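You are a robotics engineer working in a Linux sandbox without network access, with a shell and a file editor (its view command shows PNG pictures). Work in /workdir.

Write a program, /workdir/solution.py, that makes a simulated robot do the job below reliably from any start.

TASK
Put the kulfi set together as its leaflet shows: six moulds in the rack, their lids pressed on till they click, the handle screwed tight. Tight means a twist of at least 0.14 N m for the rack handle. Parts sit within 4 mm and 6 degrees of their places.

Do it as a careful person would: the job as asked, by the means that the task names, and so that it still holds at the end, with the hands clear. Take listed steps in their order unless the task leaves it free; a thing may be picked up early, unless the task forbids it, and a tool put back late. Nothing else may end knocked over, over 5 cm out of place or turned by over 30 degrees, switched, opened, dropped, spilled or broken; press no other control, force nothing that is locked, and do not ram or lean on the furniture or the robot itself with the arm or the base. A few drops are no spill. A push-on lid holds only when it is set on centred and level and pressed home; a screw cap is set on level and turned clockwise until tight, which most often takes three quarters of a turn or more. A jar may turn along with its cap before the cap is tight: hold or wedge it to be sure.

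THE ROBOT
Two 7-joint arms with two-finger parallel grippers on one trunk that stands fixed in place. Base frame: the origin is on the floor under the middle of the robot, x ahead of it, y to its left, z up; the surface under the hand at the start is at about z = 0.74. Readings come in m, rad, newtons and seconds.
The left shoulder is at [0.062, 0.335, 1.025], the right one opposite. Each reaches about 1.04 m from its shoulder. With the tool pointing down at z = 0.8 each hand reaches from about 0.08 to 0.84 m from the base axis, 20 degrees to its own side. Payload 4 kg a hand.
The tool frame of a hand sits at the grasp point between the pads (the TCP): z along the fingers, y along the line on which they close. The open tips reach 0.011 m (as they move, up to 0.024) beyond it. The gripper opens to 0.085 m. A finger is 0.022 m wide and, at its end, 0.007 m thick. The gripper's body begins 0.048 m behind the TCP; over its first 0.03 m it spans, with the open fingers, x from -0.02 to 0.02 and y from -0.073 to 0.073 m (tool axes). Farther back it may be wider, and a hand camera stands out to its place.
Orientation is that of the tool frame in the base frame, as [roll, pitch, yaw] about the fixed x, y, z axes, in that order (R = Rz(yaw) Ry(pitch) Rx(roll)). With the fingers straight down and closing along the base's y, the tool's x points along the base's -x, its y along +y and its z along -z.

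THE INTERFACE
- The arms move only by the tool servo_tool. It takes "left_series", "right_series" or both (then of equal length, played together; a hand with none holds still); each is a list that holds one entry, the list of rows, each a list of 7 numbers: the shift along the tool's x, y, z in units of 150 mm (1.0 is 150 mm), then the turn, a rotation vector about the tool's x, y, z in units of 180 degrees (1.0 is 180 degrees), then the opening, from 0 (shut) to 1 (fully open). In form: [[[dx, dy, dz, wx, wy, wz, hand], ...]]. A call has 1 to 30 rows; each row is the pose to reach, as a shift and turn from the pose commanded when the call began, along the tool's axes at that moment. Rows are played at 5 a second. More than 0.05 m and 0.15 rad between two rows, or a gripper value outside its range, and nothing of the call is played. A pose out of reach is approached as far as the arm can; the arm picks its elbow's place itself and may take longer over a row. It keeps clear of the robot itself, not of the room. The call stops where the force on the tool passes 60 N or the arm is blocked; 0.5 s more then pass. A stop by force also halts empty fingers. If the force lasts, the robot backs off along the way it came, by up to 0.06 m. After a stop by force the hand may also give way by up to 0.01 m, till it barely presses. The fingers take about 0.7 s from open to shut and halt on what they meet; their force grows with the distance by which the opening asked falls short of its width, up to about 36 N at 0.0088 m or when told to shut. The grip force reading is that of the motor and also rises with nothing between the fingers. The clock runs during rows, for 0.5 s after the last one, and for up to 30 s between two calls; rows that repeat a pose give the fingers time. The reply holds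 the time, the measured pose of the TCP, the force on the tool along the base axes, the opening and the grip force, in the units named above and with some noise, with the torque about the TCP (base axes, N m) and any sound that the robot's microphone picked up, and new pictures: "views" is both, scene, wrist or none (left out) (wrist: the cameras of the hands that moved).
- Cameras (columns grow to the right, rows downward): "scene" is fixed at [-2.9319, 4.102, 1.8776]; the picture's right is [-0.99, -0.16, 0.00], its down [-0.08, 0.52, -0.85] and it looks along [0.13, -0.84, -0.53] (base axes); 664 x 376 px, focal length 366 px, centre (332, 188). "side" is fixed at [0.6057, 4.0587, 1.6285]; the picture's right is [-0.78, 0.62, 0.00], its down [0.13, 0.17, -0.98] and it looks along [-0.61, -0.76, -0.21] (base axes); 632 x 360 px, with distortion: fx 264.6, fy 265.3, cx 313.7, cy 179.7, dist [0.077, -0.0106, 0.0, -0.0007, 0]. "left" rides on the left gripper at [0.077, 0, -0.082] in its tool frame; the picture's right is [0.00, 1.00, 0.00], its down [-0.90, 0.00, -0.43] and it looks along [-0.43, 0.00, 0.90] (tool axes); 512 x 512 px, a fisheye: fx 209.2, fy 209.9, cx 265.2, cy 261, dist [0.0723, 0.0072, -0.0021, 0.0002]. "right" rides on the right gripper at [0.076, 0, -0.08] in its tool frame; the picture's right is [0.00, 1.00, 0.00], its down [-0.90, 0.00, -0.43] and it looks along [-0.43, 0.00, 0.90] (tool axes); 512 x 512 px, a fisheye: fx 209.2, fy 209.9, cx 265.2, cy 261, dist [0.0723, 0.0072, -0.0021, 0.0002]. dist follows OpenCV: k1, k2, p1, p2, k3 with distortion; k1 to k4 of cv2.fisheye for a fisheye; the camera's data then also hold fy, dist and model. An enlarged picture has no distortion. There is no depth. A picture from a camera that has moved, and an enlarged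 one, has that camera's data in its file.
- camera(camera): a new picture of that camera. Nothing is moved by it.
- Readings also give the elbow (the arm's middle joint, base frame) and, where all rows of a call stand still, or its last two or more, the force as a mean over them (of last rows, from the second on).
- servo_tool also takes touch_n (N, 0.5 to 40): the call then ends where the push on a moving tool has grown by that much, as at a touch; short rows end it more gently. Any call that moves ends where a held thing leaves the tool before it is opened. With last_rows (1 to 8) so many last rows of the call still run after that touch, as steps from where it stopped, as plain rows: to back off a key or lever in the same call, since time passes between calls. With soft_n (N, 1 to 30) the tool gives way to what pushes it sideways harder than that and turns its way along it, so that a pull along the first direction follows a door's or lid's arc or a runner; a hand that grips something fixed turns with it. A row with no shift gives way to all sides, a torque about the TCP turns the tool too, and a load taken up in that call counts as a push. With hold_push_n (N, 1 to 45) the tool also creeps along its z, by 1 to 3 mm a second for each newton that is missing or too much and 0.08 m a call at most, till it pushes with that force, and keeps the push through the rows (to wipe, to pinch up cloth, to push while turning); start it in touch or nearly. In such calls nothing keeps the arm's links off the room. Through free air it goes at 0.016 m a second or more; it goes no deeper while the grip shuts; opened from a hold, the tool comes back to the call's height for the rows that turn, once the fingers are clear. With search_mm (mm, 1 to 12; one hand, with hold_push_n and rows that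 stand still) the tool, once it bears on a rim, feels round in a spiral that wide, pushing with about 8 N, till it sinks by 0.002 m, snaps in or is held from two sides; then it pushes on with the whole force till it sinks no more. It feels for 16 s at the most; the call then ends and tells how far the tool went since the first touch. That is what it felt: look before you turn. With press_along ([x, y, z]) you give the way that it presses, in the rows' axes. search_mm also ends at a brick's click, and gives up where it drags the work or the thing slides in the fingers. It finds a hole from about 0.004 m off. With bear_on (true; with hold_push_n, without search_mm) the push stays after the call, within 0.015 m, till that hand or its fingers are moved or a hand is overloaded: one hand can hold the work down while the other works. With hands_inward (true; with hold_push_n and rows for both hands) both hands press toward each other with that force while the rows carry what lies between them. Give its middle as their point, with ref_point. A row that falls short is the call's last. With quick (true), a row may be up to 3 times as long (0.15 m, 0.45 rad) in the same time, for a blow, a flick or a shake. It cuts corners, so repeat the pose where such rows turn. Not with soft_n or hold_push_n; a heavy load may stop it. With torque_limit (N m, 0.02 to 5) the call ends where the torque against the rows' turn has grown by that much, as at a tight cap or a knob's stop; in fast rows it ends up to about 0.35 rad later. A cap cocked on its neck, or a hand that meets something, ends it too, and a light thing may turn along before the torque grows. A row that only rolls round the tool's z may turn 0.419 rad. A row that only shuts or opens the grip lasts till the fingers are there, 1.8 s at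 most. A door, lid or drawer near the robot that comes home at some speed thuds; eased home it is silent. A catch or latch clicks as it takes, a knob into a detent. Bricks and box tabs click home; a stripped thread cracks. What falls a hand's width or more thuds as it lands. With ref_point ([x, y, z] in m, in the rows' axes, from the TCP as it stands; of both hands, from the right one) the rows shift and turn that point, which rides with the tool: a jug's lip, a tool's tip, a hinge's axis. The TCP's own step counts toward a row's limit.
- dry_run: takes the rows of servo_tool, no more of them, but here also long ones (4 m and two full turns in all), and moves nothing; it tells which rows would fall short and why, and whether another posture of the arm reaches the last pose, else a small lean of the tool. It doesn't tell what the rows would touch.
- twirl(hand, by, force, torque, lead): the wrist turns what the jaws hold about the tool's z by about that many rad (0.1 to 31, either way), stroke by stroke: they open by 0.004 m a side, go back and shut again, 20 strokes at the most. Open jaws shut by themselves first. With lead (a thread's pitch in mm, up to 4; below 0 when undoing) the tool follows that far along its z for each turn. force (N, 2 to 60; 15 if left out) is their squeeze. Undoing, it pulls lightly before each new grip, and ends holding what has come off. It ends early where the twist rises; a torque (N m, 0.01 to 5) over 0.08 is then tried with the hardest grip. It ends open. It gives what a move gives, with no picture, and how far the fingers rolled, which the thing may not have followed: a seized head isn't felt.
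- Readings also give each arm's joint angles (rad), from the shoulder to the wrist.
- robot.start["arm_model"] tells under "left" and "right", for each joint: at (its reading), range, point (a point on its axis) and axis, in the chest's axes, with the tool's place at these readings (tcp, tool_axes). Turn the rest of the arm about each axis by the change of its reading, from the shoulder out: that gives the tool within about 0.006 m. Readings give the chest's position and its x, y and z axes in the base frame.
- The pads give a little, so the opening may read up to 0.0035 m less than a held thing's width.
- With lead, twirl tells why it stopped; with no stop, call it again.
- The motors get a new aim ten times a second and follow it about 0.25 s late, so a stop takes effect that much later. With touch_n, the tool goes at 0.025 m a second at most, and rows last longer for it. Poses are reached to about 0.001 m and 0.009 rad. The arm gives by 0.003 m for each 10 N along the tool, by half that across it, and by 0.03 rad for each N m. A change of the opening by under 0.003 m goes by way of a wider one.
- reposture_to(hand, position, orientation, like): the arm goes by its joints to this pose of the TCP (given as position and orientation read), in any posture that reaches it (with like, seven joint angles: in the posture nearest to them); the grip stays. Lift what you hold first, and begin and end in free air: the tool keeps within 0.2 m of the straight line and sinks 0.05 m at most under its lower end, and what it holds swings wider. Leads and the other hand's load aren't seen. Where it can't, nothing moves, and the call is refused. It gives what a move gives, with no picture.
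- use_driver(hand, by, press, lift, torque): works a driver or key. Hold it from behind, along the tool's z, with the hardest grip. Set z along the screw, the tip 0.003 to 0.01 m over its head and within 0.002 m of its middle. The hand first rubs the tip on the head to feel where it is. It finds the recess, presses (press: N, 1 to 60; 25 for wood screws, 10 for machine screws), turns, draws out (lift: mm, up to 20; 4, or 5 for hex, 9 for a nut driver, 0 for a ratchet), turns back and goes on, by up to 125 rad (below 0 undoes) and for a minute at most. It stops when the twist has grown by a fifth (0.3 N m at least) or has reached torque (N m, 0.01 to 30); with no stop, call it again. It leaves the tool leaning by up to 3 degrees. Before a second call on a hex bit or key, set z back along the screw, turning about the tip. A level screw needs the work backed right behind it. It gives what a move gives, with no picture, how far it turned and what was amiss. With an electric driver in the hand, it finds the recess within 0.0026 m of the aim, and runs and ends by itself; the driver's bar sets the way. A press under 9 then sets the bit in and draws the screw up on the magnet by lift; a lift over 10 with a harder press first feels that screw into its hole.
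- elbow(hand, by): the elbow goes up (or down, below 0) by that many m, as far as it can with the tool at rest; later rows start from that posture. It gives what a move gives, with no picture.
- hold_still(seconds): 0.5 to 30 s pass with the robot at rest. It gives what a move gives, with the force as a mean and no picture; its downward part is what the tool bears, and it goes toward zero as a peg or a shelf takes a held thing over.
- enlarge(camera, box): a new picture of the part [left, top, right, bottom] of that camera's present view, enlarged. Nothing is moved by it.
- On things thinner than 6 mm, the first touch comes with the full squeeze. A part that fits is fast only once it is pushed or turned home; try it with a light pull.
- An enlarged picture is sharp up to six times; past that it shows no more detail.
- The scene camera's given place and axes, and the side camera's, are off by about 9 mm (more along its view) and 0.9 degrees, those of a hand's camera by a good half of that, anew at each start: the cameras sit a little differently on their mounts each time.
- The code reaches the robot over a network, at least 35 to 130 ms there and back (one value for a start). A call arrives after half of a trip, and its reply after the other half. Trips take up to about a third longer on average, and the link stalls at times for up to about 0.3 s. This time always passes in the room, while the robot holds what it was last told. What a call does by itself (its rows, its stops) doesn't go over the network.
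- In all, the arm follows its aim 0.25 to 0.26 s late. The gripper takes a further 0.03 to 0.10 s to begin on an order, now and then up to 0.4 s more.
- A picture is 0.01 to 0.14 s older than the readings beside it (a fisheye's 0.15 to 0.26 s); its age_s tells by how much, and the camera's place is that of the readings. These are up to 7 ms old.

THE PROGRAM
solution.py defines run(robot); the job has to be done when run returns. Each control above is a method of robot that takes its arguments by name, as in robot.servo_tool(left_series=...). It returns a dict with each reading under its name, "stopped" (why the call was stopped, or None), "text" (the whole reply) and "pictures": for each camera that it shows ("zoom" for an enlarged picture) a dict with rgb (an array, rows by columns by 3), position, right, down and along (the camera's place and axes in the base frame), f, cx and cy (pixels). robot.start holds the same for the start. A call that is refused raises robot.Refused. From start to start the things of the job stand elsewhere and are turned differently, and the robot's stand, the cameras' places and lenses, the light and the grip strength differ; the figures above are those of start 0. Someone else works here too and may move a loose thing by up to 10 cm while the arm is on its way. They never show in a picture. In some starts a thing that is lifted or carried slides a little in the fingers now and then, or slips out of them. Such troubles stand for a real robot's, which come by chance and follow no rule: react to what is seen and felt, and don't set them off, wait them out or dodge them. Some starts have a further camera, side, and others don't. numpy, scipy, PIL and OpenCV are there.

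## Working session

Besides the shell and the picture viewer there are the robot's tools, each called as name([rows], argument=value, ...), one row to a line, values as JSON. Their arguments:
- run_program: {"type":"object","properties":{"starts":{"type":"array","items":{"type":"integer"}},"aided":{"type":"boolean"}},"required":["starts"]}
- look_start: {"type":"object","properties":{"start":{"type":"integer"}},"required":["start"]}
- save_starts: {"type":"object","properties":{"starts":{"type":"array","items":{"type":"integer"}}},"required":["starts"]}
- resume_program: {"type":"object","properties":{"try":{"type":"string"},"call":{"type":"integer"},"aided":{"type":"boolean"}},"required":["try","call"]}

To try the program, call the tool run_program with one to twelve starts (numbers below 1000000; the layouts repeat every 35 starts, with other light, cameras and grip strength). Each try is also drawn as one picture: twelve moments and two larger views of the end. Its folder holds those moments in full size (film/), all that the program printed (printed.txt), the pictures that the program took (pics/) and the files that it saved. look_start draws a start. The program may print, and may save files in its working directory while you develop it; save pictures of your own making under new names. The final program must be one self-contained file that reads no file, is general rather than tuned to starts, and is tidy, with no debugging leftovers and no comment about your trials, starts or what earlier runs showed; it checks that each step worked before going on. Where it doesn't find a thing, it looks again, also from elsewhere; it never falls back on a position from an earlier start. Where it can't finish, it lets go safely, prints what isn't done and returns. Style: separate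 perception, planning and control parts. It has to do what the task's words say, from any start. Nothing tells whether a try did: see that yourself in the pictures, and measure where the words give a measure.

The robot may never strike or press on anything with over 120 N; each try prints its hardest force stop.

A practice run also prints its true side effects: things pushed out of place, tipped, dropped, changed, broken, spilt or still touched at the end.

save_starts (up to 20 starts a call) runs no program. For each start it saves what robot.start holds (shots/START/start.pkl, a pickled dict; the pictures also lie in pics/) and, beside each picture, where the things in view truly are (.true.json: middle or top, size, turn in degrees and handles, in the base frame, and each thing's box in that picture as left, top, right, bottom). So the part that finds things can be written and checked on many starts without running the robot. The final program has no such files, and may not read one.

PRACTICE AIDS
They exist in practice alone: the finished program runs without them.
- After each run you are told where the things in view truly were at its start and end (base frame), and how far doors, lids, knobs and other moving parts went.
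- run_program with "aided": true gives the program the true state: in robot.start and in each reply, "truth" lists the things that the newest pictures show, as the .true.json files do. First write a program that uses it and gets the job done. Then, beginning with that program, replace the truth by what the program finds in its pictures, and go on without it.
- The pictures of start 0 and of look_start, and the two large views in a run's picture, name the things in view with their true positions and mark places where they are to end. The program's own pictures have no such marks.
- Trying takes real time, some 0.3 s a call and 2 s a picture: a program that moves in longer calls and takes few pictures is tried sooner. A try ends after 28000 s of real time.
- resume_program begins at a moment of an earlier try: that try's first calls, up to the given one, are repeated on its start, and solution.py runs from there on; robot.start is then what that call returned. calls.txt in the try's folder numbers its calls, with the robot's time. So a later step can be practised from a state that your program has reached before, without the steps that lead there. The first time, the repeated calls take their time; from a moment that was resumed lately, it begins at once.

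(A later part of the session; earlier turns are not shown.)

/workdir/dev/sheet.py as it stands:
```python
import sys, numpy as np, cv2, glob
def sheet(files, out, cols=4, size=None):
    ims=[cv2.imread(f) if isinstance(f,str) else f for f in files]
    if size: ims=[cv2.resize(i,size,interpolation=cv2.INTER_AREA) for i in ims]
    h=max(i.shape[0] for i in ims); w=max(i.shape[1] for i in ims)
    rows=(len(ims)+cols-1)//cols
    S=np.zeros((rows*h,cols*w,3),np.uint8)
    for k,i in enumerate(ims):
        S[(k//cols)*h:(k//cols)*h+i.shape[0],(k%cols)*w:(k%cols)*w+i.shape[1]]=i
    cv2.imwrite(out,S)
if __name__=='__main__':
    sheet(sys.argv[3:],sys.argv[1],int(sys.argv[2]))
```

```bash
cd /workdir && head -c 1500 runs/031_start27/calls.txt; echo; ls runs/031_start27/pics | head -20; ls runs/031_start27/pics | wc -l; cat dev/lib.py | head -80; cat dev/lastpics.py; cat mk.sh mkfinal.sh
```

```text
1 9.4 s reposture_to
2 17.2 s reposture_to
3 18.4 s hold_still
4 18.5 s camera
5 22.3 s reposture_to
6 23.4 s hold_still
7 23.5 s camera
8 25.1 s reposture_to
9 26.2 s hold_still
10 26.3 s camera
11 29.7 s reposture_to
12 32.5 s reposture_to
13 33.6 s hold_still
14 33.7 s camera
15 36.5 s reposture_to
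16 37.6 s hold_still
17 37.7 s camera
18 41.3 s reposture_to
19 42.4 s hold_still
20 42.5 s camera
21 49.6 s reposture_to
22 52.6 s reposture_to
23 53.7 s hold_still
24 53.9 s enlarge
25 58.6 s reposture_to
26 59.7 s hold_still
27 59.9 s enlarge
28 64.3 s reposture_to
29 69.5 s reposture_to
30 70.6 s hold_still
31 70.7 s enlarge
32 75.2 s reposture_to
33 79.7 s reposture_to
34 80.8 s hold_still
35 81.0 s enlarge
36 86.4 s reposture_to
37 89.7 s reposture_to
38 90.8 s hold_still
39 91.0 s enlarge
40 93.5 s reposture_to
41 96.0 s reposture_to
42 97.0 s hold_still
43 97.2 s enlarge
44 101.4 s reposture_to
45 105.8 s reposture_to
46 107.1 s hold_still
47 107.2 s enlarge
48 110.9 s reposture_to
49 112.0 s hold_still
50 112.1 s enlarge
51 116.4 s reposture_to
52 117.5 s hold_still
53 117.6 s camera
54 120.1 s reposture_to
55 121.2 s hold_still
56 121.3 s camera
57 124.8 s reposture_to
58 126.0 s hold_still
59 126.1 s camera
60 129.4 s reposture_to
61 132.1 s reposture_to
62 133.3 s hold_still
63 133.4 s camera
64 137.2 s reposture_to
65 138.3 s hold_still
66 138.4 s camera
67 140.8 s reposture_to
68 141.9 s hold_still
69 142.0 s camera
70 172.8 s servo_tool
71 176.8 s reposture_to
72 
000_left.json
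000_left.png
000_right.json
000_right.png
000_scene.json
000_scene.png
000_side.json
000_side.png
006_right.json
006_right.png
010_right.json
010_right.png
013_right.json
013_right.png
018_left.json
018_left.png
022_left.json
022_left.png
026_left.json
026_left.png
296
import glob,pickle,sys,json,time,os
import numpy as np
np.set_printoptions(precision=4,suppress=True,linewidth=170)
sys.path.insert(0,'/workdir/dev')
from sheet import sheet
for _f in sorted(glob.glob('/workdir/src/*.py')):
    exec(compile(open(_f).read(),_f,'exec'))
def mkview(r,hand,mount=np.zeros(6),key=None):
    pics=r['pictures']; pic=pics[key] if key else pics.get('zoom') or pics[hand]
    return View(pic,np.asarray(mount),Pose(np.array(r[hand+'_position']),Rotation.from_euler('xyz',r[hand+'_orientation']).as_matrix()),r[hand+'_grip_width'])
def draw(v,P,col=(0,0,255),im=None,k=1,text=None):
    if im is None: im=cv2.resize(v.picture['rgb'][...,::-1],None,fx=k,fy=k,interpolation=cv2.INTER_CUBIC).copy()
    for u in (v.project(P)+.5)*k-.5:
        if np.all(np.abs(u)<5000): cv2.circle(im,(int(u[0]*16),int(u[1]*16)),12,col,-1,cv2.LINE_AA,4)
    if text: cv2.putText(im,text,(4,16),0,0.55,(0,255,255),1,cv2.LINE_AA)
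    return im
def truth_of(s):
    T={}
    for f in glob.glob(f'/workdir/shots/{s}/pics/*.true.json'):
        for t in json.load(open(f))['things']: T[(t['name'],tuple(t['centre']))]=t
    return list(T.values())
def start_views(s):
    st=pickle.load(open(f'/workdir/shots/{s}/start.pkl','rb')); return [mkview(st,h) for h in HANDS]
def load_log(d):
    import glob
    d=d if os.path.isdir(d) else glob.glob(f'/workdir/runs/{d}')[0]
    L=pickle.load(open(d+'/log.pkl','rb'))
    L=[l[:3] for l in L]; last={}
    for n,a,r in L:
        if isinstance(r,dict):
            for k,v in last.items(): r.setdefault(k,v)
            last={k:v for k,v in r.items() if k.startswith(('left_','right_'))}
    for n,a,r in L:
        if isinstance(r,dict):
            for p in (r.get('pictures') or {}).values(): p['rgb']=cv2.imdecode(np.frombuffer(p['rgb'],np.uint8),1)
    return L
def load_survey(d):
    V,M,w=pickle.load(open(glob.glob(f'/workdir/runs/{d}')[0]+'/survey.pkl','rb'))
    L=load_log(d); hands=[a['camera'] for n,a,r in L if n=='camera'][-len(V):]
    return [View(p,M[HANDS.index(h)],Pose(tp,tR),wd) for (p,tp,tR,wd),h in zip(V,hands)],w
def spies(L,name,has='',part=slice(None)):
    memo={}
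    def back(x):
        if isinstance(x,tuple) and x and isinstance(x[0],str) and x[0]=='view':
            key=(x[1],x[2].tobytes())
            if key not in memo: memo[key]=back1(x)
            return memo[key]
        return back1(x)
    def back1(x):
        if isinstance(x,tuple) and x and isinstance(x[0],str):
            if x[0]=='view':
                n,a,r=L[x[1]]; pics=r['pictures']; pic=pics.get('zoom') or pics[a.get('camera') or min(HANDS,key=lambda h:np.linalg.norm(np.array(r[h+'_position'])-x[5]))]
                v=View(pic,x[2],Pose(x[5],x[6]),x[7],x[3],back(x[4])); v.index=x[1]; return v
            if x[0]=='part': return Part(x[1],Pose(x[2],x[3]),x[4])
            if x[0]=='rack': return Rack(back(x[1]),x[2],0.0 if isinstance(x[3],tuple) else x[3])
            if x[0]=='scene': return Scene(x[1],x[2] and Pose(*x[2]),back(x[3]),back(x[4]),clutter=x[5])
        if isinstance(x,list): return [back(y) for y in x]
        return x
    return [(back(r[0]),back(r[1])) for r in [r for n,a,r in L if n=='spy' and a==name and has in str(r[1])][part]]
def mosaic(ims,cols=4,size=400,out='dev/a.png'):
    ims=[cv2.resize(i,(size,size),interpolation=cv2.INTER_AREA) for i in ims]
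    ims+=[np.zeros_like(ims[0])]*(-len(ims)%cols)
    cv2.imwrite('/workdir/'+out,np.vstack([np.hstack(ims[i:i+cols]) for i in range(0,len(ims),cols)]))
import sys,glob,cv2,numpy as np
ims=[]
for d in sys.argv[1:]:
    f=sorted(glob.glob(d+'/pics/*zoom.png'),key=lambda p:int(p.split('/')[-1].split('_')[0]))[-1]
    im=cv2.resize(cv2.imread(f),(330,330),interpolation=cv2.INTER_AREA); cv2.putText(im,d.split('_')[-1],(4,16),0,0.55,(0,255,255),1,cv2.LINE_AA); ims.append(im)
ims+=[np.zeros_like(ims[0])]*(-len(ims)%4)
cv2.imwrite('dev/a.png',np.vstack([np.hstack(ims[i:i+4]) for i in range(0,len(ims),4)]))
#!/bin/bash
# development build: sources plus the logging wrapper
cat src/*.py dev/wrap.py > solution.py && python -m py_compile solution.py && wc -l solution.py
#!/bin/bash
cat src/*.py | grep -v '# dev$' > solution.py && python -m py_compile solution.py && wc -l solution.py
```

```bash
cd /workdir && for s in 24 27; do echo == $s; ls runs/031_start$s/pics | grep png | tr '\n' ' '; echo; done; ls runs/031_start27/film
```

```text
== 24
000_left.png 000_right.png 000_scene.png 000_side.png 005_zoom.png 009_zoom.png 013_zoom.png 017_zoom.png 022_zoom.png 027_zoom.png 034_zoom.png 039_zoom.png 043_left.png 046_left.png 050_left.png 055_right.png 059_right.png 062_right.png 066_right.png 069_right.png 073_right.png 078_left.png 081_left.png 085_left.png 088_left.png 092_left.png 097_left.png 098_zoom.png 105_zoom.png 110_zoom.png 111_zoom.png 121_zoom.png 127_left.png 128_zoom.png 135_zoom.png 140_zoom.png 141_zoom.png 151_zoom.png 156_right.png 157_zoom.png 164_zoom.png 169_zoom.png 170_zoom.png 180_zoom.png 185_right.png 186_zoom.png 193_zoom.png 197_zoom.png 198_zoom.png 208_zoom.png 213_right.png 214_zoom.png 218_right.png 221_right.png 224_right.png 228_left.png 232_left.png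 235_left.png 239_zoom.png 243_left.png 246_left.png 249_left.png 252_left.png 255_left.png 260_right.png 263_right.png 266_right.png 271_zoom.png 274_zoom.png 277_zoom.png 280_zoom.png 286_left.png 287_zoom.png 293_zoom.png 298_zoom.png 299_zoom.png 308_zoom.png 315_right.png 316_zoom.png 319_right.png 322_right.png 325_right.png 329_left.png 332_left.png 335_left.png 340_zoom.png 343_left.png 347_left.png 350_left.png 353_left.png 356_left.png 360_right.png 363_right.png 366_right.png 371_zoom.png 374_zoom.png 377_zoom.png 380_zoom.png 386_left.png 389_left.png 392_left.png 395_left.png 399_right.png 402_right.png 406_right.png 410_zoom.png 413_right.png 416_right.png 420_right.png 424_left.png 427_left.png 430_left.png 433_left.png 437_left.png 442_zoom.png 445_zoom.png 448_zoom.png 451_zoom.png 457_zoom.png 463_zoom.png 468_zoom.png 469_zoom.png 478_zoom.png 483_left.png 484_zoom.png 491_zoom.png 494_zoom.png 495_zoom.png 496_zoom.png 503_zoom.png 508_right.png 509_zoom.png 515_zoom.png 519_zoom.png 520_zoom.png 521_zoom.png 528_zoom.png 533_left.png 534_zoom.png 540_zoom.png 544_zoom.png 545_zoom.png 546_zoom.png 553_zoom.png 559_right.png 560_zoom.png 566_zoom.png 569_zoom.png 570_zoom.png 571_zoom.png 578_zoom.png 582_right.png 583_zoom.png 589_zoom.png 592_zoom.png 593_zoom.png 594_zoom.png 602_zoom.png 606_right.png 607_zoom.png 613_zoom.png 616_zoom.png 617_zoom.png 618_zoom.png 625_zoom.png 629_right.png 630_zoom.png 636_zoom.png 640_zoom.png 641_zoom.png 649_zoom.png 650_zoom.png 655_zoom.png 663_zoom.png 829_zoom.png 
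== 27
000_left.png 000_right.png 000_scene.png 000_side.png 006_right.png 010_right.png 013_right.png 018_left.png 022_left.png 026_left.png 031_zoom.png 035_zoom.png 041_zoom.png 047_zoom.png 052_zoom.png 057_zoom.png 063_zoom.png 066_zoom.png 070_left.png 073_left.png 077_left.png 082_right.png 085_right.png 089_right.png 096_left.png 097_zoom.png 104_zoom.png 108_zoom.png 113_left.png 116_left.png 120_left.png 124_right.png 128_right.png 131_right.png 136_zoom.png 141_zoom.png 145_left.png 149_left.png 152_left.png 156_right.png 160_right.png 163_right.png 168_zoom.png 173_zoom.png 174_zoom.png 184_zoom.png 189_right.png 190_zoom.png 197_zoom.png 202_zoom.png 203_zoom.png 213_zoom.png 219_left.png 220_zoom.png 226_zoom.png 230_zoom.png 234_left.png 237_left.png 240_left.png 244_right.png 247_right.png 251_right.png 255_zoom.png 260_zoom.png 263_left.png 266_left.png 269_left.png 274_right.png 277_right.png 280_right.png 284_zoom.png 289_zoom.png 290_zoom.png 299_zoom.png 305_left.png 306_zoom.png 312_zoom.png 316_zoom.png 317_zoom.png 327_zoom.png 332_right.png 333_zoom.png 339_zoom.png 345_zoom.png 346_zoom.png 355_zoom.png 359_right.png 360_zoom.png 367_zoom.png 370_right.png 379_right.png 380_zoom.png 387_zoom.png 391_zoom.png 392_zoom.png 399_zoom.png 403_right.png 404_zoom.png 411_zoom.png 414_zoom.png 415_zoom.png 416_zoom.png 423_zoom.png 427_right.png 428_zoom.png 435_zoom.png 439_zoom.png 440_zoom.png 441_zoom.png 448_zoom.png 452_right.png 453_zoom.png 459_zoom.png 462_zoom.png 463_zoom.png 464_zoom.png 472_zoom.png 476_right.png 477_zoom.png 483_zoom.png 486_zoom.png 487_zoom.png 488_zoom.png 495_zoom.png 499_right.png 500_zoom.png 507_zoom.png 510_zoom.png 511_zoom.png 512_zoom.png 519_zoom.png 524_left.png 525_zoom.png 531_zoom.png 536_zoom.png 537_zoom.png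 538_zoom.png 545_zoom.png 549_left.png 550_zoom.png 556_zoom.png 560_zoom.png 561_zoom.png 568_zoom.png 569_zoom.png 574_zoom.png 583_zoom.png 762_zoom.png 
00_0s.png
01_42s.png
02_81s.png
03_125s.png
04_203s.png
05_300s.png
06_480s.png
07_704s.png
08_922s.png
09_1081s.png
10_1267s.png
11_1442s.png
```

```bash
cd /workdir && cat > dev/mos.py <<'E'
import sys,cv2,numpy as np,glob
d=sys.argv[1]; size=int(sys.argv[2]); cols=int(sys.argv[3]); ims=[]
for n in sys.argv[4:]:
    f=glob.glob(f'{d}/pics/{int(n):03d}_*.png')[0]
    im=cv2.resize(cv2.imread(f),(size,size),interpolation=cv2.INTER_AREA); cv2.putText(im,f.split('/')[-1],(4,16),0,0.55,(0,255,255),1,cv2.LINE_AA); ims.append(im)
ims+=[np.zeros_like(ims[0])]*(-len(ims)%cols)
cv2.imwrite('dev/a.png',np.vstack([np.hstack(ims[i:i+cols]) for i in range(0,len(ims),cols)]))
E
python dev/mos.py runs/031_start27 400 4 104 108 136 141 168 173 226 230 255 260 284 289; cat runs/031_start27/pics/108_zoom.json
```

```text
{"position": [0.7652, -0.0959, 1.0585], "right": [0.2362, -0.9717, -0.0016], "down": [-0.8978, -0.2176, -0.383], "along": [0.3718, 0.0919, -0.9238], "f": 418.1, "cx": 217.0, "cy": -52.3, "age_s": 0.234}
```

View /workdir/dev/a.png

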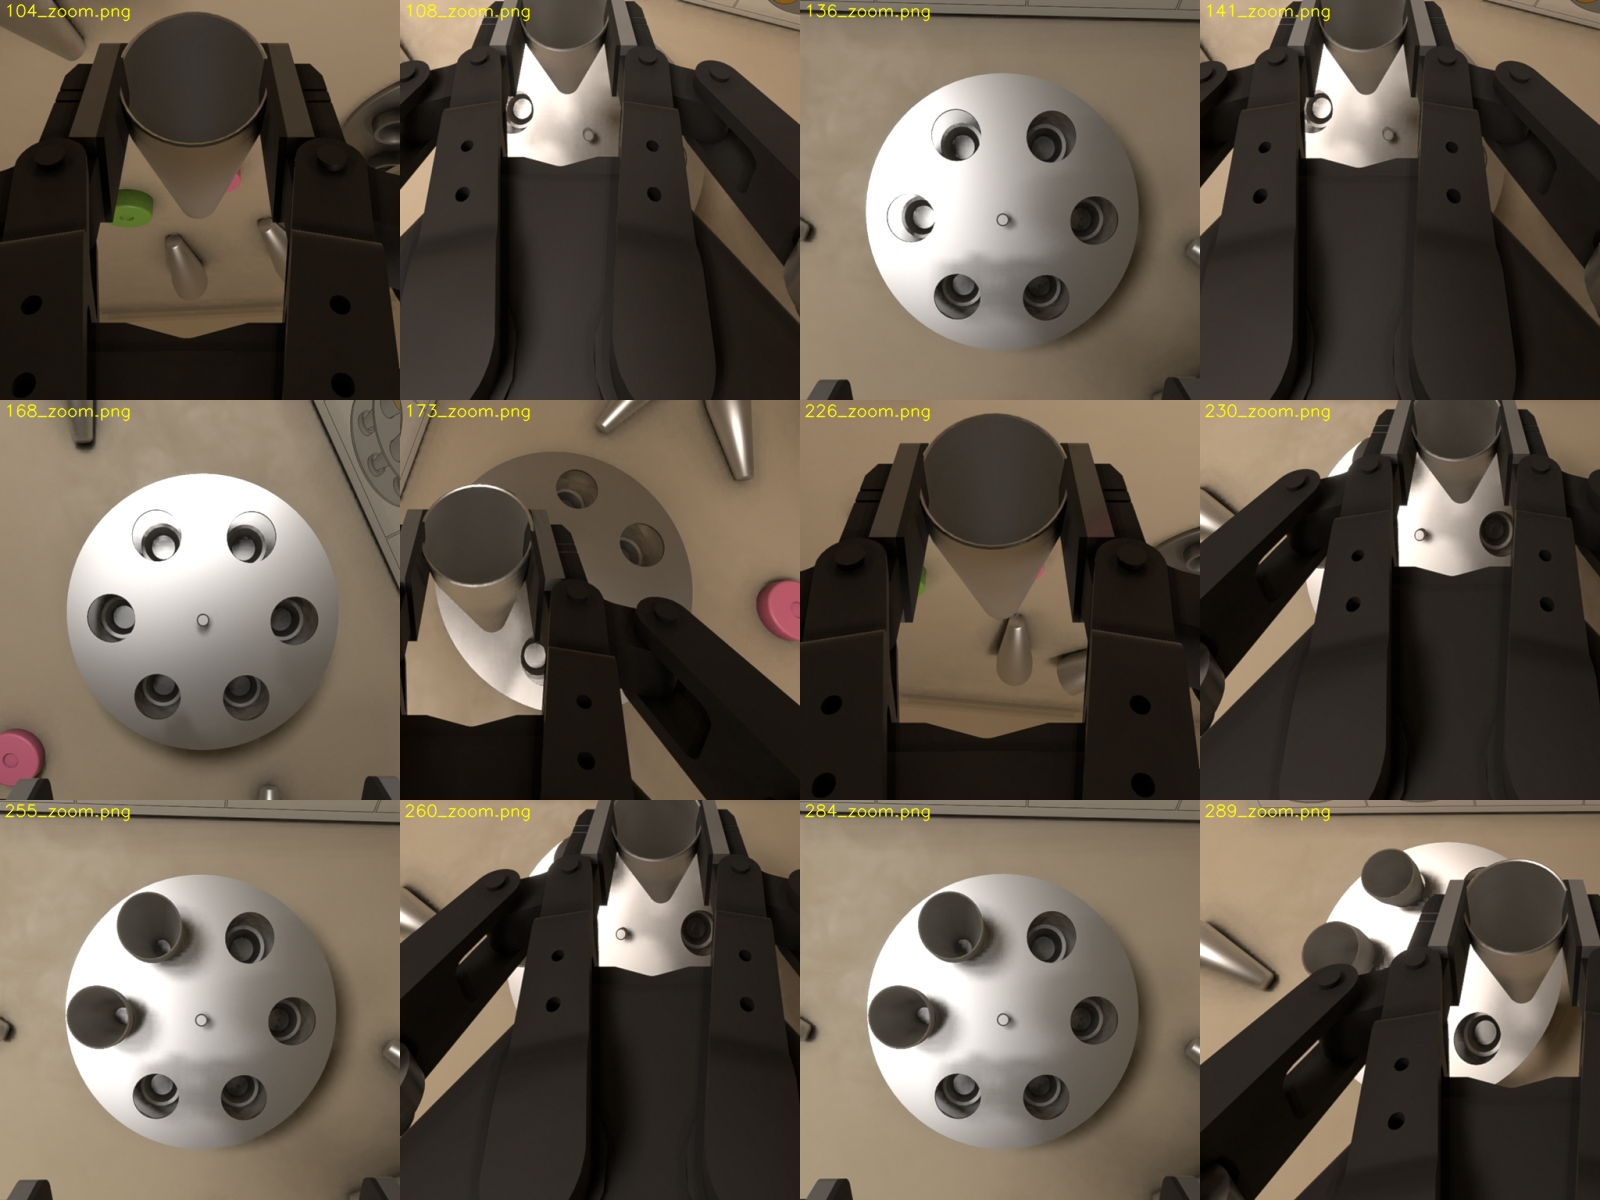

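```bash
cd /workdir && python dev/mos.py runs/031_start24 400 4 213 214 218 221 286 287 315 316 319 322 386 457 && for s in 28 30; do echo == $s; ls runs/031_start$s/pics | grep png | tr '\n' ' '; echo; done
```

```text
== 28
000_left.png 000_right.png 000_scene.png 000_side.png 006_zoom.png 010_zoom.png 014_zoom.png 018_zoom.png 023_zoom.png 028_zoom.png 034_zoom.png 040_zoom.png 043_left.png 047_left.png 051_left.png 056_right.png 060_right.png 063_right.png 068_right.png 069_zoom.png 076_zoom.png 081_zoom.png 082_zoom.png 093_zoom.png 099_right.png 100_zoom.png 107_zoom.png 111_zoom.png 112_zoom.png 116_right.png 119_right.png 122_right.png 127_left.png 130_left.png 134_left.png 138_zoom.png 143_zoom.png 144_zoom.png 148_right.png 151_right.png 154_right.png 159_left.png 162_left.png 165_left.png 170_zoom.png 175_zoom.png 176_zoom.png 179_right.png 183_right.png 186_right.png 190_left.png 193_left.png 197_left.png 201_zoom.png 205_left.png 208_left.png 211_left.png 214_left.png 217_left.png 226_right.png 230_right.png 233_right.png 238_right.png 249_left.png 250_zoom.png 256_zoom.png 260_zoom.png 261_zoom.png 271_zoom.png 276_left.png 277_zoom.png 283_zoom.png 287_zoom.png 288_zoom.png 298_zoom.png 303_left.png 304_zoom.png 310_zoom.png 315_zoom.png 316_zoom.png 325_zoom.png 329_left.png 330_zoom.png 337_zoom.png 341_zoom.png 342_zoom.png 351_zoom.png 357_right.png 358_zoom.png 364_zoom.png 369_right.png 380_left.png 381_zoom.png 387_zoom.png 391_zoom.png 392_zoom.png 401_zoom.png 407_right.png 408_zoom.png 415_zoom.png 418_zoom.png 419_zoom.png 420_zoom.png 427_zoom.png 431_right.png 432_zoom.png 438_zoom.png 441_zoom.png 442_zoom.png 443_zoom.png 451_zoom.png 455_right.png 456_zoom.png 462_zoom.png 465_zoom.png 466_zoom.png 467_zoom.png 474_zoom.png 478_right.png 479_zoom.png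 486_zoom.png 489_zoom.png 490_zoom.png 491_zoom.png 498_zoom.png 502_right.png 503_zoom.png 509_zoom.png 512_zoom.png 513_zoom.png 514_zoom.png 522_zoom.png 526_right.png 527_zoom.png 533_zoom.png 536_zoom.png 537_zoom.png 538_zoom.png 545_zoom.png 550_left.png 552_zoom.png 558_zoom.png 562_zoom.png 563_zoom.png 570_zoom.png 571_zoom.png 575_zoom.png 583_zoom.png 742_zoom.png 
== 30
000_left.png 000_right.png 000_scene.png 000_side.png 006_zoom.png 010_zoom.png 013_zoom.png 017_zoom.png 022_zoom.png 027_zoom.png 033_zoom.png 037_zoom.png 041_left.png 044_left.png 048_left.png 053_right.png 057_right.png 060_right.png 065_right.png 066_zoom.png 073_zoom.png 078_zoom.png 079_zoom.png 091_zoom.png 092_zoom.png 102_zoom.png 109_left.png 110_zoom.png 117_zoom.png 121_zoom.png 122_zoom.png 133_zoom.png 139_right.png 140_zoom.png 146_zoom.png 151_zoom.png 152_zoom.png 162_zoom.png 168_left.png 169_zoom.png 176_zoom.png 180_zoom.png 181_zoom.png 184_left.png 187_left.png 191_left.png 195_right.png 198_right.png 202_right.png 206_zoom.png 212_zoom.png 213_zoom.png 223_zoom.png 229_right.png 230_zoom.png 237_zoom.png 241_zoom.png 242_zoom.png 252_zoom.png 256_right.png 257_zoom.png 264_zoom.png 268_zoom.png 269_zoom.png 278_zoom.png 283_right.png 284_zoom.png 290_zoom.png 293_zoom.png 294_zoom.png 295_zoom.png 303_zoom.png 307_right.png 308_zoom.png 314_zoom.png 318_zoom.png 319_zoom.png 320_zoom.png 327_zoom.png 331_right.png 332_zoom.png 339_zoom.png 342_zoom.png 343_zoom.png 344_zoom.png 351_zoom.png 355_right.png 356_zoom.png 363_zoom.png 366_zoom.png 367_zoom.png 368_zoom.png 375_zoom.png 379_right.png 380_zoom.png 389_right.png 392_right.png 395_right.png 399_left.png 402_left.png 406_left.png 410_zoom.png 416_right.png 417_zoom.png 423_zoom.png 426_zoom.png 427_zoom.png 428_zoom.png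 435_zoom.png 441_left.png 442_zoom.png 448_zoom.png 451_zoom.png 452_zoom.png 453_zoom.png 460_zoom.png 464_left.png 465_zoom.png 472_zoom.png 476_zoom.png 477_zoom.png 484_zoom.png 485_zoom.png 489_zoom.png 498_zoom.png 677_zoom.png 
```

View /workdir/dev/a.png

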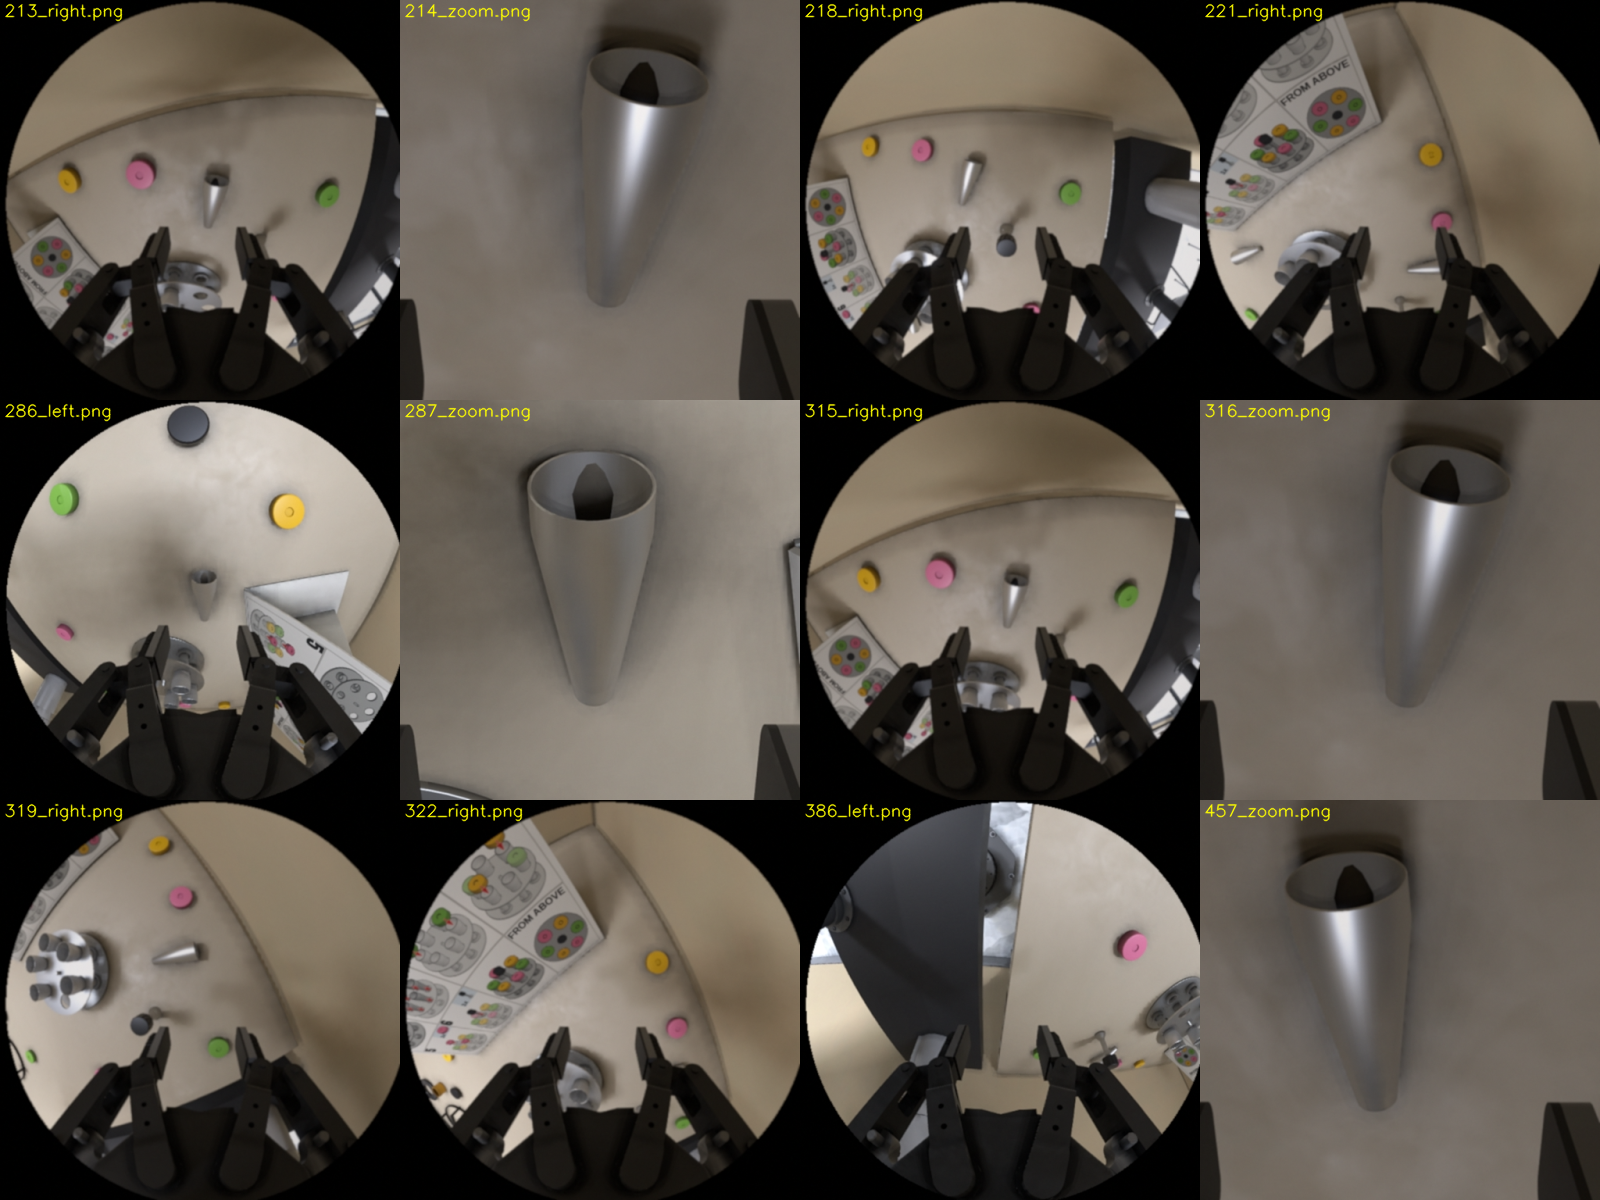

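```bash
cd /workdir && cp -r src src_031 && cp solution.py solution_031.py && cat dev/wrap.py && grep -n "# dev$" src/*.py && ./mk.sh
```

```text
# ---- development only
_run = run
_print = print
def print(*a, **k):
    with open('all.txt', 'a') as f: _print(*a, **k, file=f)
    if str(a[0] if a else '').startswith(('Look', 'Done', 'Not', 'CHAOS', 'The ', 'real')): _print(*a, **k)
def run(robot):
    import pickle, time
    np.set_printoptions(precision=4, suppress=True, linewidth=170)
    log = []
    def pack(r):
        r = dict(r)
        if r.get('pictures'):
            r['pictures'] = {k: dict(p, rgb=cv2.imencode('.png', p['rgb'])[1].tobytes()) for k, p in r['pictures'].items() if k not in ('scene', 'side')}
        return r
    class Proxy:
        start, Refused = robot.start, robot.Refused
        def __getattr__(self, name):
            def call(**a):
                try: r = getattr(robot, name)(**a)
                except robot.Refused as e:
                    log.append((name, a, str(e))); raise
                pics = r.get('pictures') or {}
                pic = pics.get('zoom') or pics.get(a.get('camera')); keep.append(pic)
                log.append((name, a, pack(r), id(pic))); return r
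            return call
    def spy(name):
        f = globals()[name]
        def plain(x):
            if isinstance(x, View): return ('view', next(i for i in range(len(log) - 1, -1, -1) if log[i][3:] == (id(x.picture),)) if x.picture.get('rgb') is not None and any(l[3:] == (id(x.picture),) for l in log) else 0, x.mount, x.table, plain(x.load), x.tool.p, x.tool.R, x.width)
            if isinstance(x, Part): return ('part', x.kind, x.pose.p, x.pose.R, x.colour)
            if isinstance(x, Rack): return ('rack', plain(x.plate), x.holes, x.turned)
            if isinstance(x, Scene): return ('scene', x.wall, x.leaflet and (x.leaflet.p, x.leaflet.R), plain(x.rack), plain(x.loose), x.clutter)
            if isinstance(x, (list, tuple)): return [plain(y) for y in x]
            return x
        def g(*a):
            before = plain(a); r = f(*a); log.append(('spy', name, (before, plain(r)))); return r
        globals()[name] = g
    keep = []
    for name in ('refit', 'refit_load', 'refit_rack', 'refit_seat', 'find_rack', 'find_on_table', 'calibrate', 'find_on_rack'): spy(name)
    log.append(('start', {}, pack(robot.start)))
    t0 = time.time(); c0 = time.process_time()
    try: _run(Proxy())
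    finally:
        pickle.dump(log, open('log.pkl', 'wb')); print('real %.0f s, cpu %.0f s, %d MB' % (time.time() - t0, time.process_time() - c0, __import__('resource').getrusage(0).ru_maxrss / 1000))
src/25_find.py:210:            print("   load", round(support, 2), ((part.middle - load.middle) @ tool.R * 1000).round(1), np.degrees((part.pose.axis - load.pose.axis) @ tool.R).round(1))  # dev
src/25_find.py:241:        print("   hole", hole, *np.round(list(supports.values()), 2), repr(rack.holes[hole]), end=";")  # dev
src/25_find.py:245:    print("   handle", round(support, 2), rack.handle is not None)  # dev
src/25_find.py:252:    print("   lids", [(round(float(np.linalg.norm(lid.middle - rack.seat("lid", hole).middle)) * 1000, 1), round(float(s), 2)) for hole, (lid, s) in fits.items()])  # dev
src/25_find.py:265:            print("      near", part.name, round(support, 2)) if support < 0.55 else 0  # dev
src/25_find.py:271:        print("      near rack", round(support, 2)) if support < 0.55 else 0  # dev
src/25_find.py:296:    print("   rack quality", round(quality, 2), [round(f[1], 2) for f in fits])  # dev
src/25_find.py:421:            print("      on rack", part.name, (part.middle - scene.rack.plate.pose.p).round(3), part.pose.axis.round(2), round(support, 2), round(share_in_sight(views[0], part, scene.parts()), 2)) if support > 0.45 else 0  # dev
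src/25_find.py:436:        print("     ", part.name, part.middle.round(3), round(support, 2)) if support > .3 and globals().get("VERB") else 0  # dev
src/40_arm.py:108:            print("   refused", self.posture.round(2), posture.round(2))  # dev
src/50_job.py:113:            print("   mount", arm.hand, mount * 1000, plate.pose.p, support)  # dev
src/50_job.py:132:            print("   further")  # dev
src/50_job.py:137:            print("   round the rack", missing(certain, loads))  # dev
src/50_job.py:141:        print("   survey", scene.wall, scene.rack.plate.pose.p, [(p.name, p.middle.round(3).tolist()) for p in scene.loose], len(scene.clutter))  # dev
src/50_job.py:174:        print("   part", round(support, 2), ((seen.middle - part.middle) * 1000).round(1))  # dev
src/50_job.py:183:        print("   rack", round(support, 2), ((rack.plate.pose.p - self.scene.rack.plate.pose.p) * 1000).round(1), np.degrees(rack.plate.pose.angle_to(self.scene.rack.plate.pose)).round(1))  # dev
src/50_job.py:194:        print("   seat", kind, hole, round(support, 2), ((part.along(0.08 if kind == "mould" else 0) - self.scene.rack.seat(kind, hole).along(0.08 if kind == "mould" else 0)) * 1000).round(1))  # dev
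src/50_job.py:271:        print(f"{arm.hand} picks {part.name} at", part.middle.round(3), "slant", slant, "tilt", np.degrees(np.arcsin(closing[2])).round(), "cost", round(approach.cost, 2), *(("spare", grasp.height, grasp.lift, grasp.give) if grasp.play < 0.02 else ()))  # dev
src/50_job.py:302:        print(f"{arm.hand} pushes {part.name} at", part.middle.round(3), approach.choice, arm.tool.axis)  # dev
src/50_job.py:304:        print("   pushed", ((arm.tool.p - approach.goal.p) * 1000).round(1), arm.force)  # dev
src/50_job.py:319:        print("   put down at", approach.goal.p.round(3), round(approach.cost, 2))  # dev
src/50_job.py:374:        print("   in", ((arm.tool.p - goal.p) * 1000).round(1), arm.force)  # dev
src/50_job.py:381:        print("   press", hole in self.clicked, ((arm.tool.p - goal.p) * 1000).round(1), arm.force)  # dev
src/50_job.py:385:        goal = goal.shifted(globals().get("OFFSET", 0))  # dev
src/50_job.py:388:        print("   stud", ((arm.tool.p - goal.p) * 1000).round(1), arm.force)  # dev
src/50_job.py:391:            print("   search", ((arm.tool.p - goal.p) * 1000).round(1), arm.force)  # dev
src/50_job.py:414:        print("   press home", hole, clicked, round(height * 1000, 1), arm.force)  # dev
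src/50_job.py:427:        print("   hold", arm.hand, ((arm.tool.p - approach.goal.p) * 1000).round(1), arm.force, arm.tool.axis, arm.posture.round(1))  # dev
src/50_job.py:442:        print("   stroke", approach.choice, arm.posture.round(1))  # dev
src/50_job.py:485:            print("   turn", round(angle, 2), round(arm.tool.angle_to(start), 2), "left", round(THREAD_ANGLE - rack.turned - angle, 2), doubts, "twist", round(self.twists[-1], 3), arm.force) if doubts or self.twists[-1] > 0.06 else 0  # dev
2170 solution.py
```

run_program(starts=[24,27,28,30], aided=false)

```text
start 24: the program ran to its end; ended at 1546 s after 763 calls; force stops 0; side effects: none; picture: runs/032_start24/film.png
truly, at the start (base frame, m): kulfi rack middle [0.613, -0.139, 0.773], turned -85.0 degrees; kulfi mould middle [0.516, 0.025, 0.752], turned 166.0 degrees; kulfi mould middle [0.514, -0.348, 0.752], turned -42.0 degrees; kulfi mould middle [0.598, 0.071, 0.752], turned 174.0 degrees; kulfi mould middle [0.597, -0.302, 0.752], turned -10.0 degrees; kulfi mould middle [0.714, 0.032, 0.752], turned 152.0 degrees; kulfi mould middle [0.687, -0.321, 0.752], turned -18.0 degrees; green mould lid middle [0.538, 0.211, 0.747], turned -49.0 degrees; yellow mould lid middle [0.746, -0.438, 0.747], turned 125.0 degrees; pink mould lid middle [0.377, -0.036, 0.747], turned -113.0 degrees; green mould lid middle [0.313, -0.331, 0.747], turned -84.0 degrees; yellow mould lid middle [0.826, 0.156, 0.747], turned 7.0 degrees; pink mould lid middle [0.607, -0.416, 0.747], turned -142.0 degrees; rack handle middle [0.44, -0.254, 0.783], turned -48.0 degrees; crown cover middle [0.715, 0.255, 0.747], turned -90.0 degrees
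truly, at the end (base frame, m): kulfi rack middle [0.613, -0.139, 0.773], turned -86.0 degrees; kulfi mould middle [0.662, -0.106, 0.787], turned -71.0 degrees; kulfi mould middle [0.565, -0.171, 0.787], turned 64.0 degrees; kulfi mould middle [0.664, -0.166, 0.787], turned -86.0 degrees; kulfi mould middle [0.617, -0.198, 0.787], turned 4.0 degrees; kulfi mould middle [0.562, -0.114, 0.787], turned 17.0 degrees; kulfi mould middle [0.61, -0.081, 0.787], turned -56.0 degrees; green mould lid middle [0.61, -0.081, 0.829], turned -84.0 degrees; yellow mould lid middle [0.664, -0.166, 0.829], turned 114.0 degrees; pink mould lid middle [0.662, -0.106, 0.829], turned -170.0 degrees; green mould lid middle [0.617, -0.198, 0.829], turned 96.0 degrees; yellow mould lid middle [0.562, -0.114, 0.829], turned -63.0 degrees; pink mould lid middle [0.565, -0.171, 0.829], turned -179.0 degrees; rack handle middle [0.613, -0.139, 0.837], turned 10.0 degrees; pan support middle [0.595, 0.38, 0.766], turned -90.0 degrees
Looking again, since the mould is no longer where it was.
Looking again, since the green lid slipped out of the left hand.
Looking again, since the right fingers shut to 0.000 m, which doesn't fit the green lid.
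Looking again, since the pink lid slipped out of the right hand.
Done; the handle was tightened with 0.24 N m.
real 1362 s, cpu 261 s, 384 MB

start 27: the program ran to its end; ended at 1648 s after 786 calls; force stops 0; side effects: none; picture: runs/032_start27/film.png
truly, at the start (base frame, m): kulfi rack middle [0.735, -0.119, 0.773], turned -91.0 degrees; kulfi mould middle [0.486, 0.06, 0.752], turned 173.0 degrees; kulfi mould middle [0.501, -0.305, 0.752], turned -22.0 degrees; kulfi mould middle [0.578, 0.083, 0.752], turned 147.0 degrees; kulfi mould middle [0.599, -0.28, 0.752], turned -8.0 degrees; kulfi mould middle [0.744, 0.065, 0.752], turned 130.0 degrees; kulfi mould middle [0.692, -0.295, 0.752], turned -54.0 degrees; green mould lid middle [0.457, -0.112, 0.747], turned 90.0 degrees; yellow mould lid middle [0.806, -0.421, 0.747], turned 113.0 degrees; pink mould lid middle [0.504, 0.21, 0.747], turned -180.0 degrees; green mould lid middle [0.475, -0.188, 0.747], turned 29.0 degrees; yellow mould lid middle [0.593, 0.211, 0.747], turned -96.0 degrees; pink mould lid middle [0.555, -0.137, 0.747], turned -129.0 degrees; rack handle middle [0.735, 0.188, 0.783], turned -140.0 degrees; pan support middle [0.595, 0.38, 0.766], turned -90.0 degrees; crown cover middle [0.715, 0.255, 0.747], turned -90.0 degrees
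truly, at the end (base frame, m): kulfi rack middle [0.735, -0.115, 0.773], turned -96.0 degrees; kulfi mould middle [0.742, -0.058, 0.787], turned -67.0 degrees; kulfi mould middle [0.789, -0.091, 0.787], turned -66.0 degrees; kulfi mould middle [0.689, -0.081, 0.787], turned -36.0 degrees; kulfi mould middle [0.682, -0.138, 0.787], turned 28.0 degrees; kulfi mould middle [0.73, -0.172, 0.787], turned 54.0 degrees; green mould lid middle [0.73, -0.172, 0.829], turned 40.0 degrees; yellow mould lid middle [0.689, -0.081, 0.829], turned -178.0 degrees; pink mould lid middle [0.789, -0.091, 0.829], turned 131.0 degrees; green mould lid middle [0.742, -0.058, 0.829], turned -51.0 degrees; yellow mould lid middle [0.783, -0.148, 0.829], turned -97.0 degrees; pink mould lid middle [0.682, -0.138, 0.829], turned -89.0 degrees; rack handle middle [0.735, -0.115, 0.837], turned -140.0 degrees; pan support middle [0.595, 0.38, 0.766], turned -90.0 degrees
Looking again, since the rack is no longer where it was.
Looking again, since the rack is no longer where it was.
The mould didn't go into its place.
Looking again, since the rack is no longer where it was.
Looking again, since the rack is no longer where it was.
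Looking again, since the way down isn't free for the left hand.
Done; the handle was tightened with 0.23 N m.
real 1565 s, cpu 288 s, 382 MB

start 28: the program ran to its end; ended at 1088 s after 559 calls; force stops 0; side effects: none; picture: runs/032_start28/film.png
truly, at the start (base frame, m): kulfi rack middle [0.59, -0.134, 0.773], turned -93.0 degrees; kulfi mould middle [0.507, 0.04, 0.752], turned 166.0 degrees; kulfi mould middle [0.541, -0.333, 0.752], turned -25.0 degrees; kulfi mould middle [0.61, 0.043, 0.752], turned 178.0 degrees; kulfi mould middle [0.616, -0.315, 0.752], turned -8.0 degrees; kulfi mould middle [0.758, 0.057, 0.752], turned 162.0 degrees; kulfi mould middle [0.704, -0.305, 0.752], turned 1.0 degrees; green mould lid middle [0.652, 0.137, 0.747], turned 80.0 degrees; yellow mould lid middle [0.68, -0.446, 0.747], turned -108.0 degrees; pink mould lid middle [0.374, 0.056, 0.747], turned 155.0 degrees; green mould lid middle [0.445, -0.219, 0.747], turned 155.0 degrees; yellow mould lid middle [0.736, -0.053, 0.747], turned -141.0 degrees; pink mould lid middle [0.748, -0.194, 0.747], turned 34.0 degrees; rack handle middle [0.715, 0.147, 0.783], turned 27.0 degrees; pan support middle [0.595, 0.38, 0.766], turned -90.0 degrees
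truly, at the end (base frame, m): kulfi rack middle [0.591, -0.133, 0.773], turned -94.0 degrees; kulfi mould middle [0.643, -0.107, 0.787], turned -83.0 degrees; kulfi mould middle [0.544, -0.099, 0.787], turned -35.0 degrees; kulfi mould middle [0.64, -0.166, 0.787], turned 10.0 degrees; kulfi mould middle [0.54, -0.157, 0.787], turned -33.0 degrees; kulfi mould middle [0.587, -0.19, 0.787], turned -4.0 degrees; kulfi mould middle [0.595, -0.074, 0.787], turned -51.0 degrees; green mould lid middle [0.595, -0.074, 0.829], turned 77.0 degrees; yellow mould lid middle [0.544, -0.099, 0.829], turned -128.0 degrees; pink mould lid middle [0.54, -0.157, 0.829], turned 76.0 degrees; green mould lid middle [0.587, -0.19, 0.829], turned -179.0 degrees; yellow mould lid middle [0.64, -0.166, 0.829], turned -100.0 degrees; pink mould lid middle [0.643, -0.107, 0.829], turned -31.0 degrees; rack handle middle [0.591, -0.133, 0.837], turned -3.0 degrees; pan support middle [0.595, 0.38, 0.766], turned -90.0 degrees
Done; the handle was tightened with 0.23 N m.
real 957 s, cpu 111 s, 312 MB

start 30: the program ran to its end; ended at 1746 s after 828 calls; force stops 0; side effects: none; picture: runs/032_start30/film.png
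truly, at the start (base frame, m): kulfi rack middle [0.6, -0.109, 0.773], turned -91.0 degrees; kulfi mould middle [0.467, -0.039, 0.752], turned 156.0 degrees; kulfi mould middle [0.498, -0.297, 0.752], turned -38.0 degrees; kulfi mould middle [0.595, 0.044, 0.752], turned 159.0 degrees; kulfi mould middle [0.605, -0.305, 0.752], turned -19.0 degrees; kulfi mould middle [0.702, 0.059, 0.752], turned 130.0 degrees; kulfi mould middle [0.685, -0.338, 0.752], turned -41.0 degrees; green mould lid middle [0.428, -0.201, 0.747], turned 174.0 degrees; yellow mould lid middle [0.765, -0.169, 0.747], turned -142.0 degrees; pink mould lid middle [0.406, 0.148, 0.747], turned 73.0 degrees; green mould lid middle [0.524, -0.443, 0.747], turned 25.0 degrees; yellow mould lid middle [0.527, 0.123, 0.747], turned 59.0 degrees; pink mould lid middle [0.79, -0.338, 0.747], turned 57.0 degrees; rack handle middle [0.776, -0.051, 0.783], turned -1.0 degrees; pan support middle [0.595, 0.38, 0.766], turned -90.0 degrees
truly, at the end (base frame, m): kulfi rack middle [0.604, -0.109, 0.773], turned -92.0 degrees; kulfi mould middle [0.654, -0.082, 0.787], turned 116.0 degrees; kulfi mould middle [0.607, -0.052, 0.787], turned -105.0 degrees; kulfi mould middle [0.653, -0.141, 0.787], turned 12.0 degrees; kulfi mould middle [0.553, -0.135, 0.787], turned -32.0 degrees; kulfi mould middle [0.6, -0.167, 0.787], turned 12.0 degrees; kulfi mould middle [0.556, -0.078, 0.787], turned -18.0 degrees; green mould lid middle [0.607, -0.052, 0.829], turned -145.0 degrees; yellow mould lid middle [0.556, -0.078, 0.829], turned -101.0 degrees; pink mould lid middle [0.553, -0.135, 0.829], turned 117.0 degrees; green mould lid middle [0.6, -0.167, 0.829], turned 38.0 degrees; yellow mould lid middle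 [0.653, -0.141, 0.829], turned 4.0 degrees; pink mould lid middle [0.654, -0.082, 0.829], turned 9.0 degrees; rack handle middle [0.604, -0.109, 0.837], turned -7.0 degrees; pan support middle [0.595, 0.38, 0.766], turned -90.0 degrees
Looking again, since the way down isn't free for the right hand.
Looking again, since the way down isn't free for the right hand.
Looking again, since the way down isn't free for the right hand.
Looking again, since the mould is no longer where it was.
Looking again, since the pink lid slipped out of the left hand.
Looking again, since the handle slipped out of the right hand.
Looking again, since the handle slipped out of the left hand.
Done; the handle was tightened with 0.23 N m.
real 1600 s, cpu 344 s, 406 MB
```

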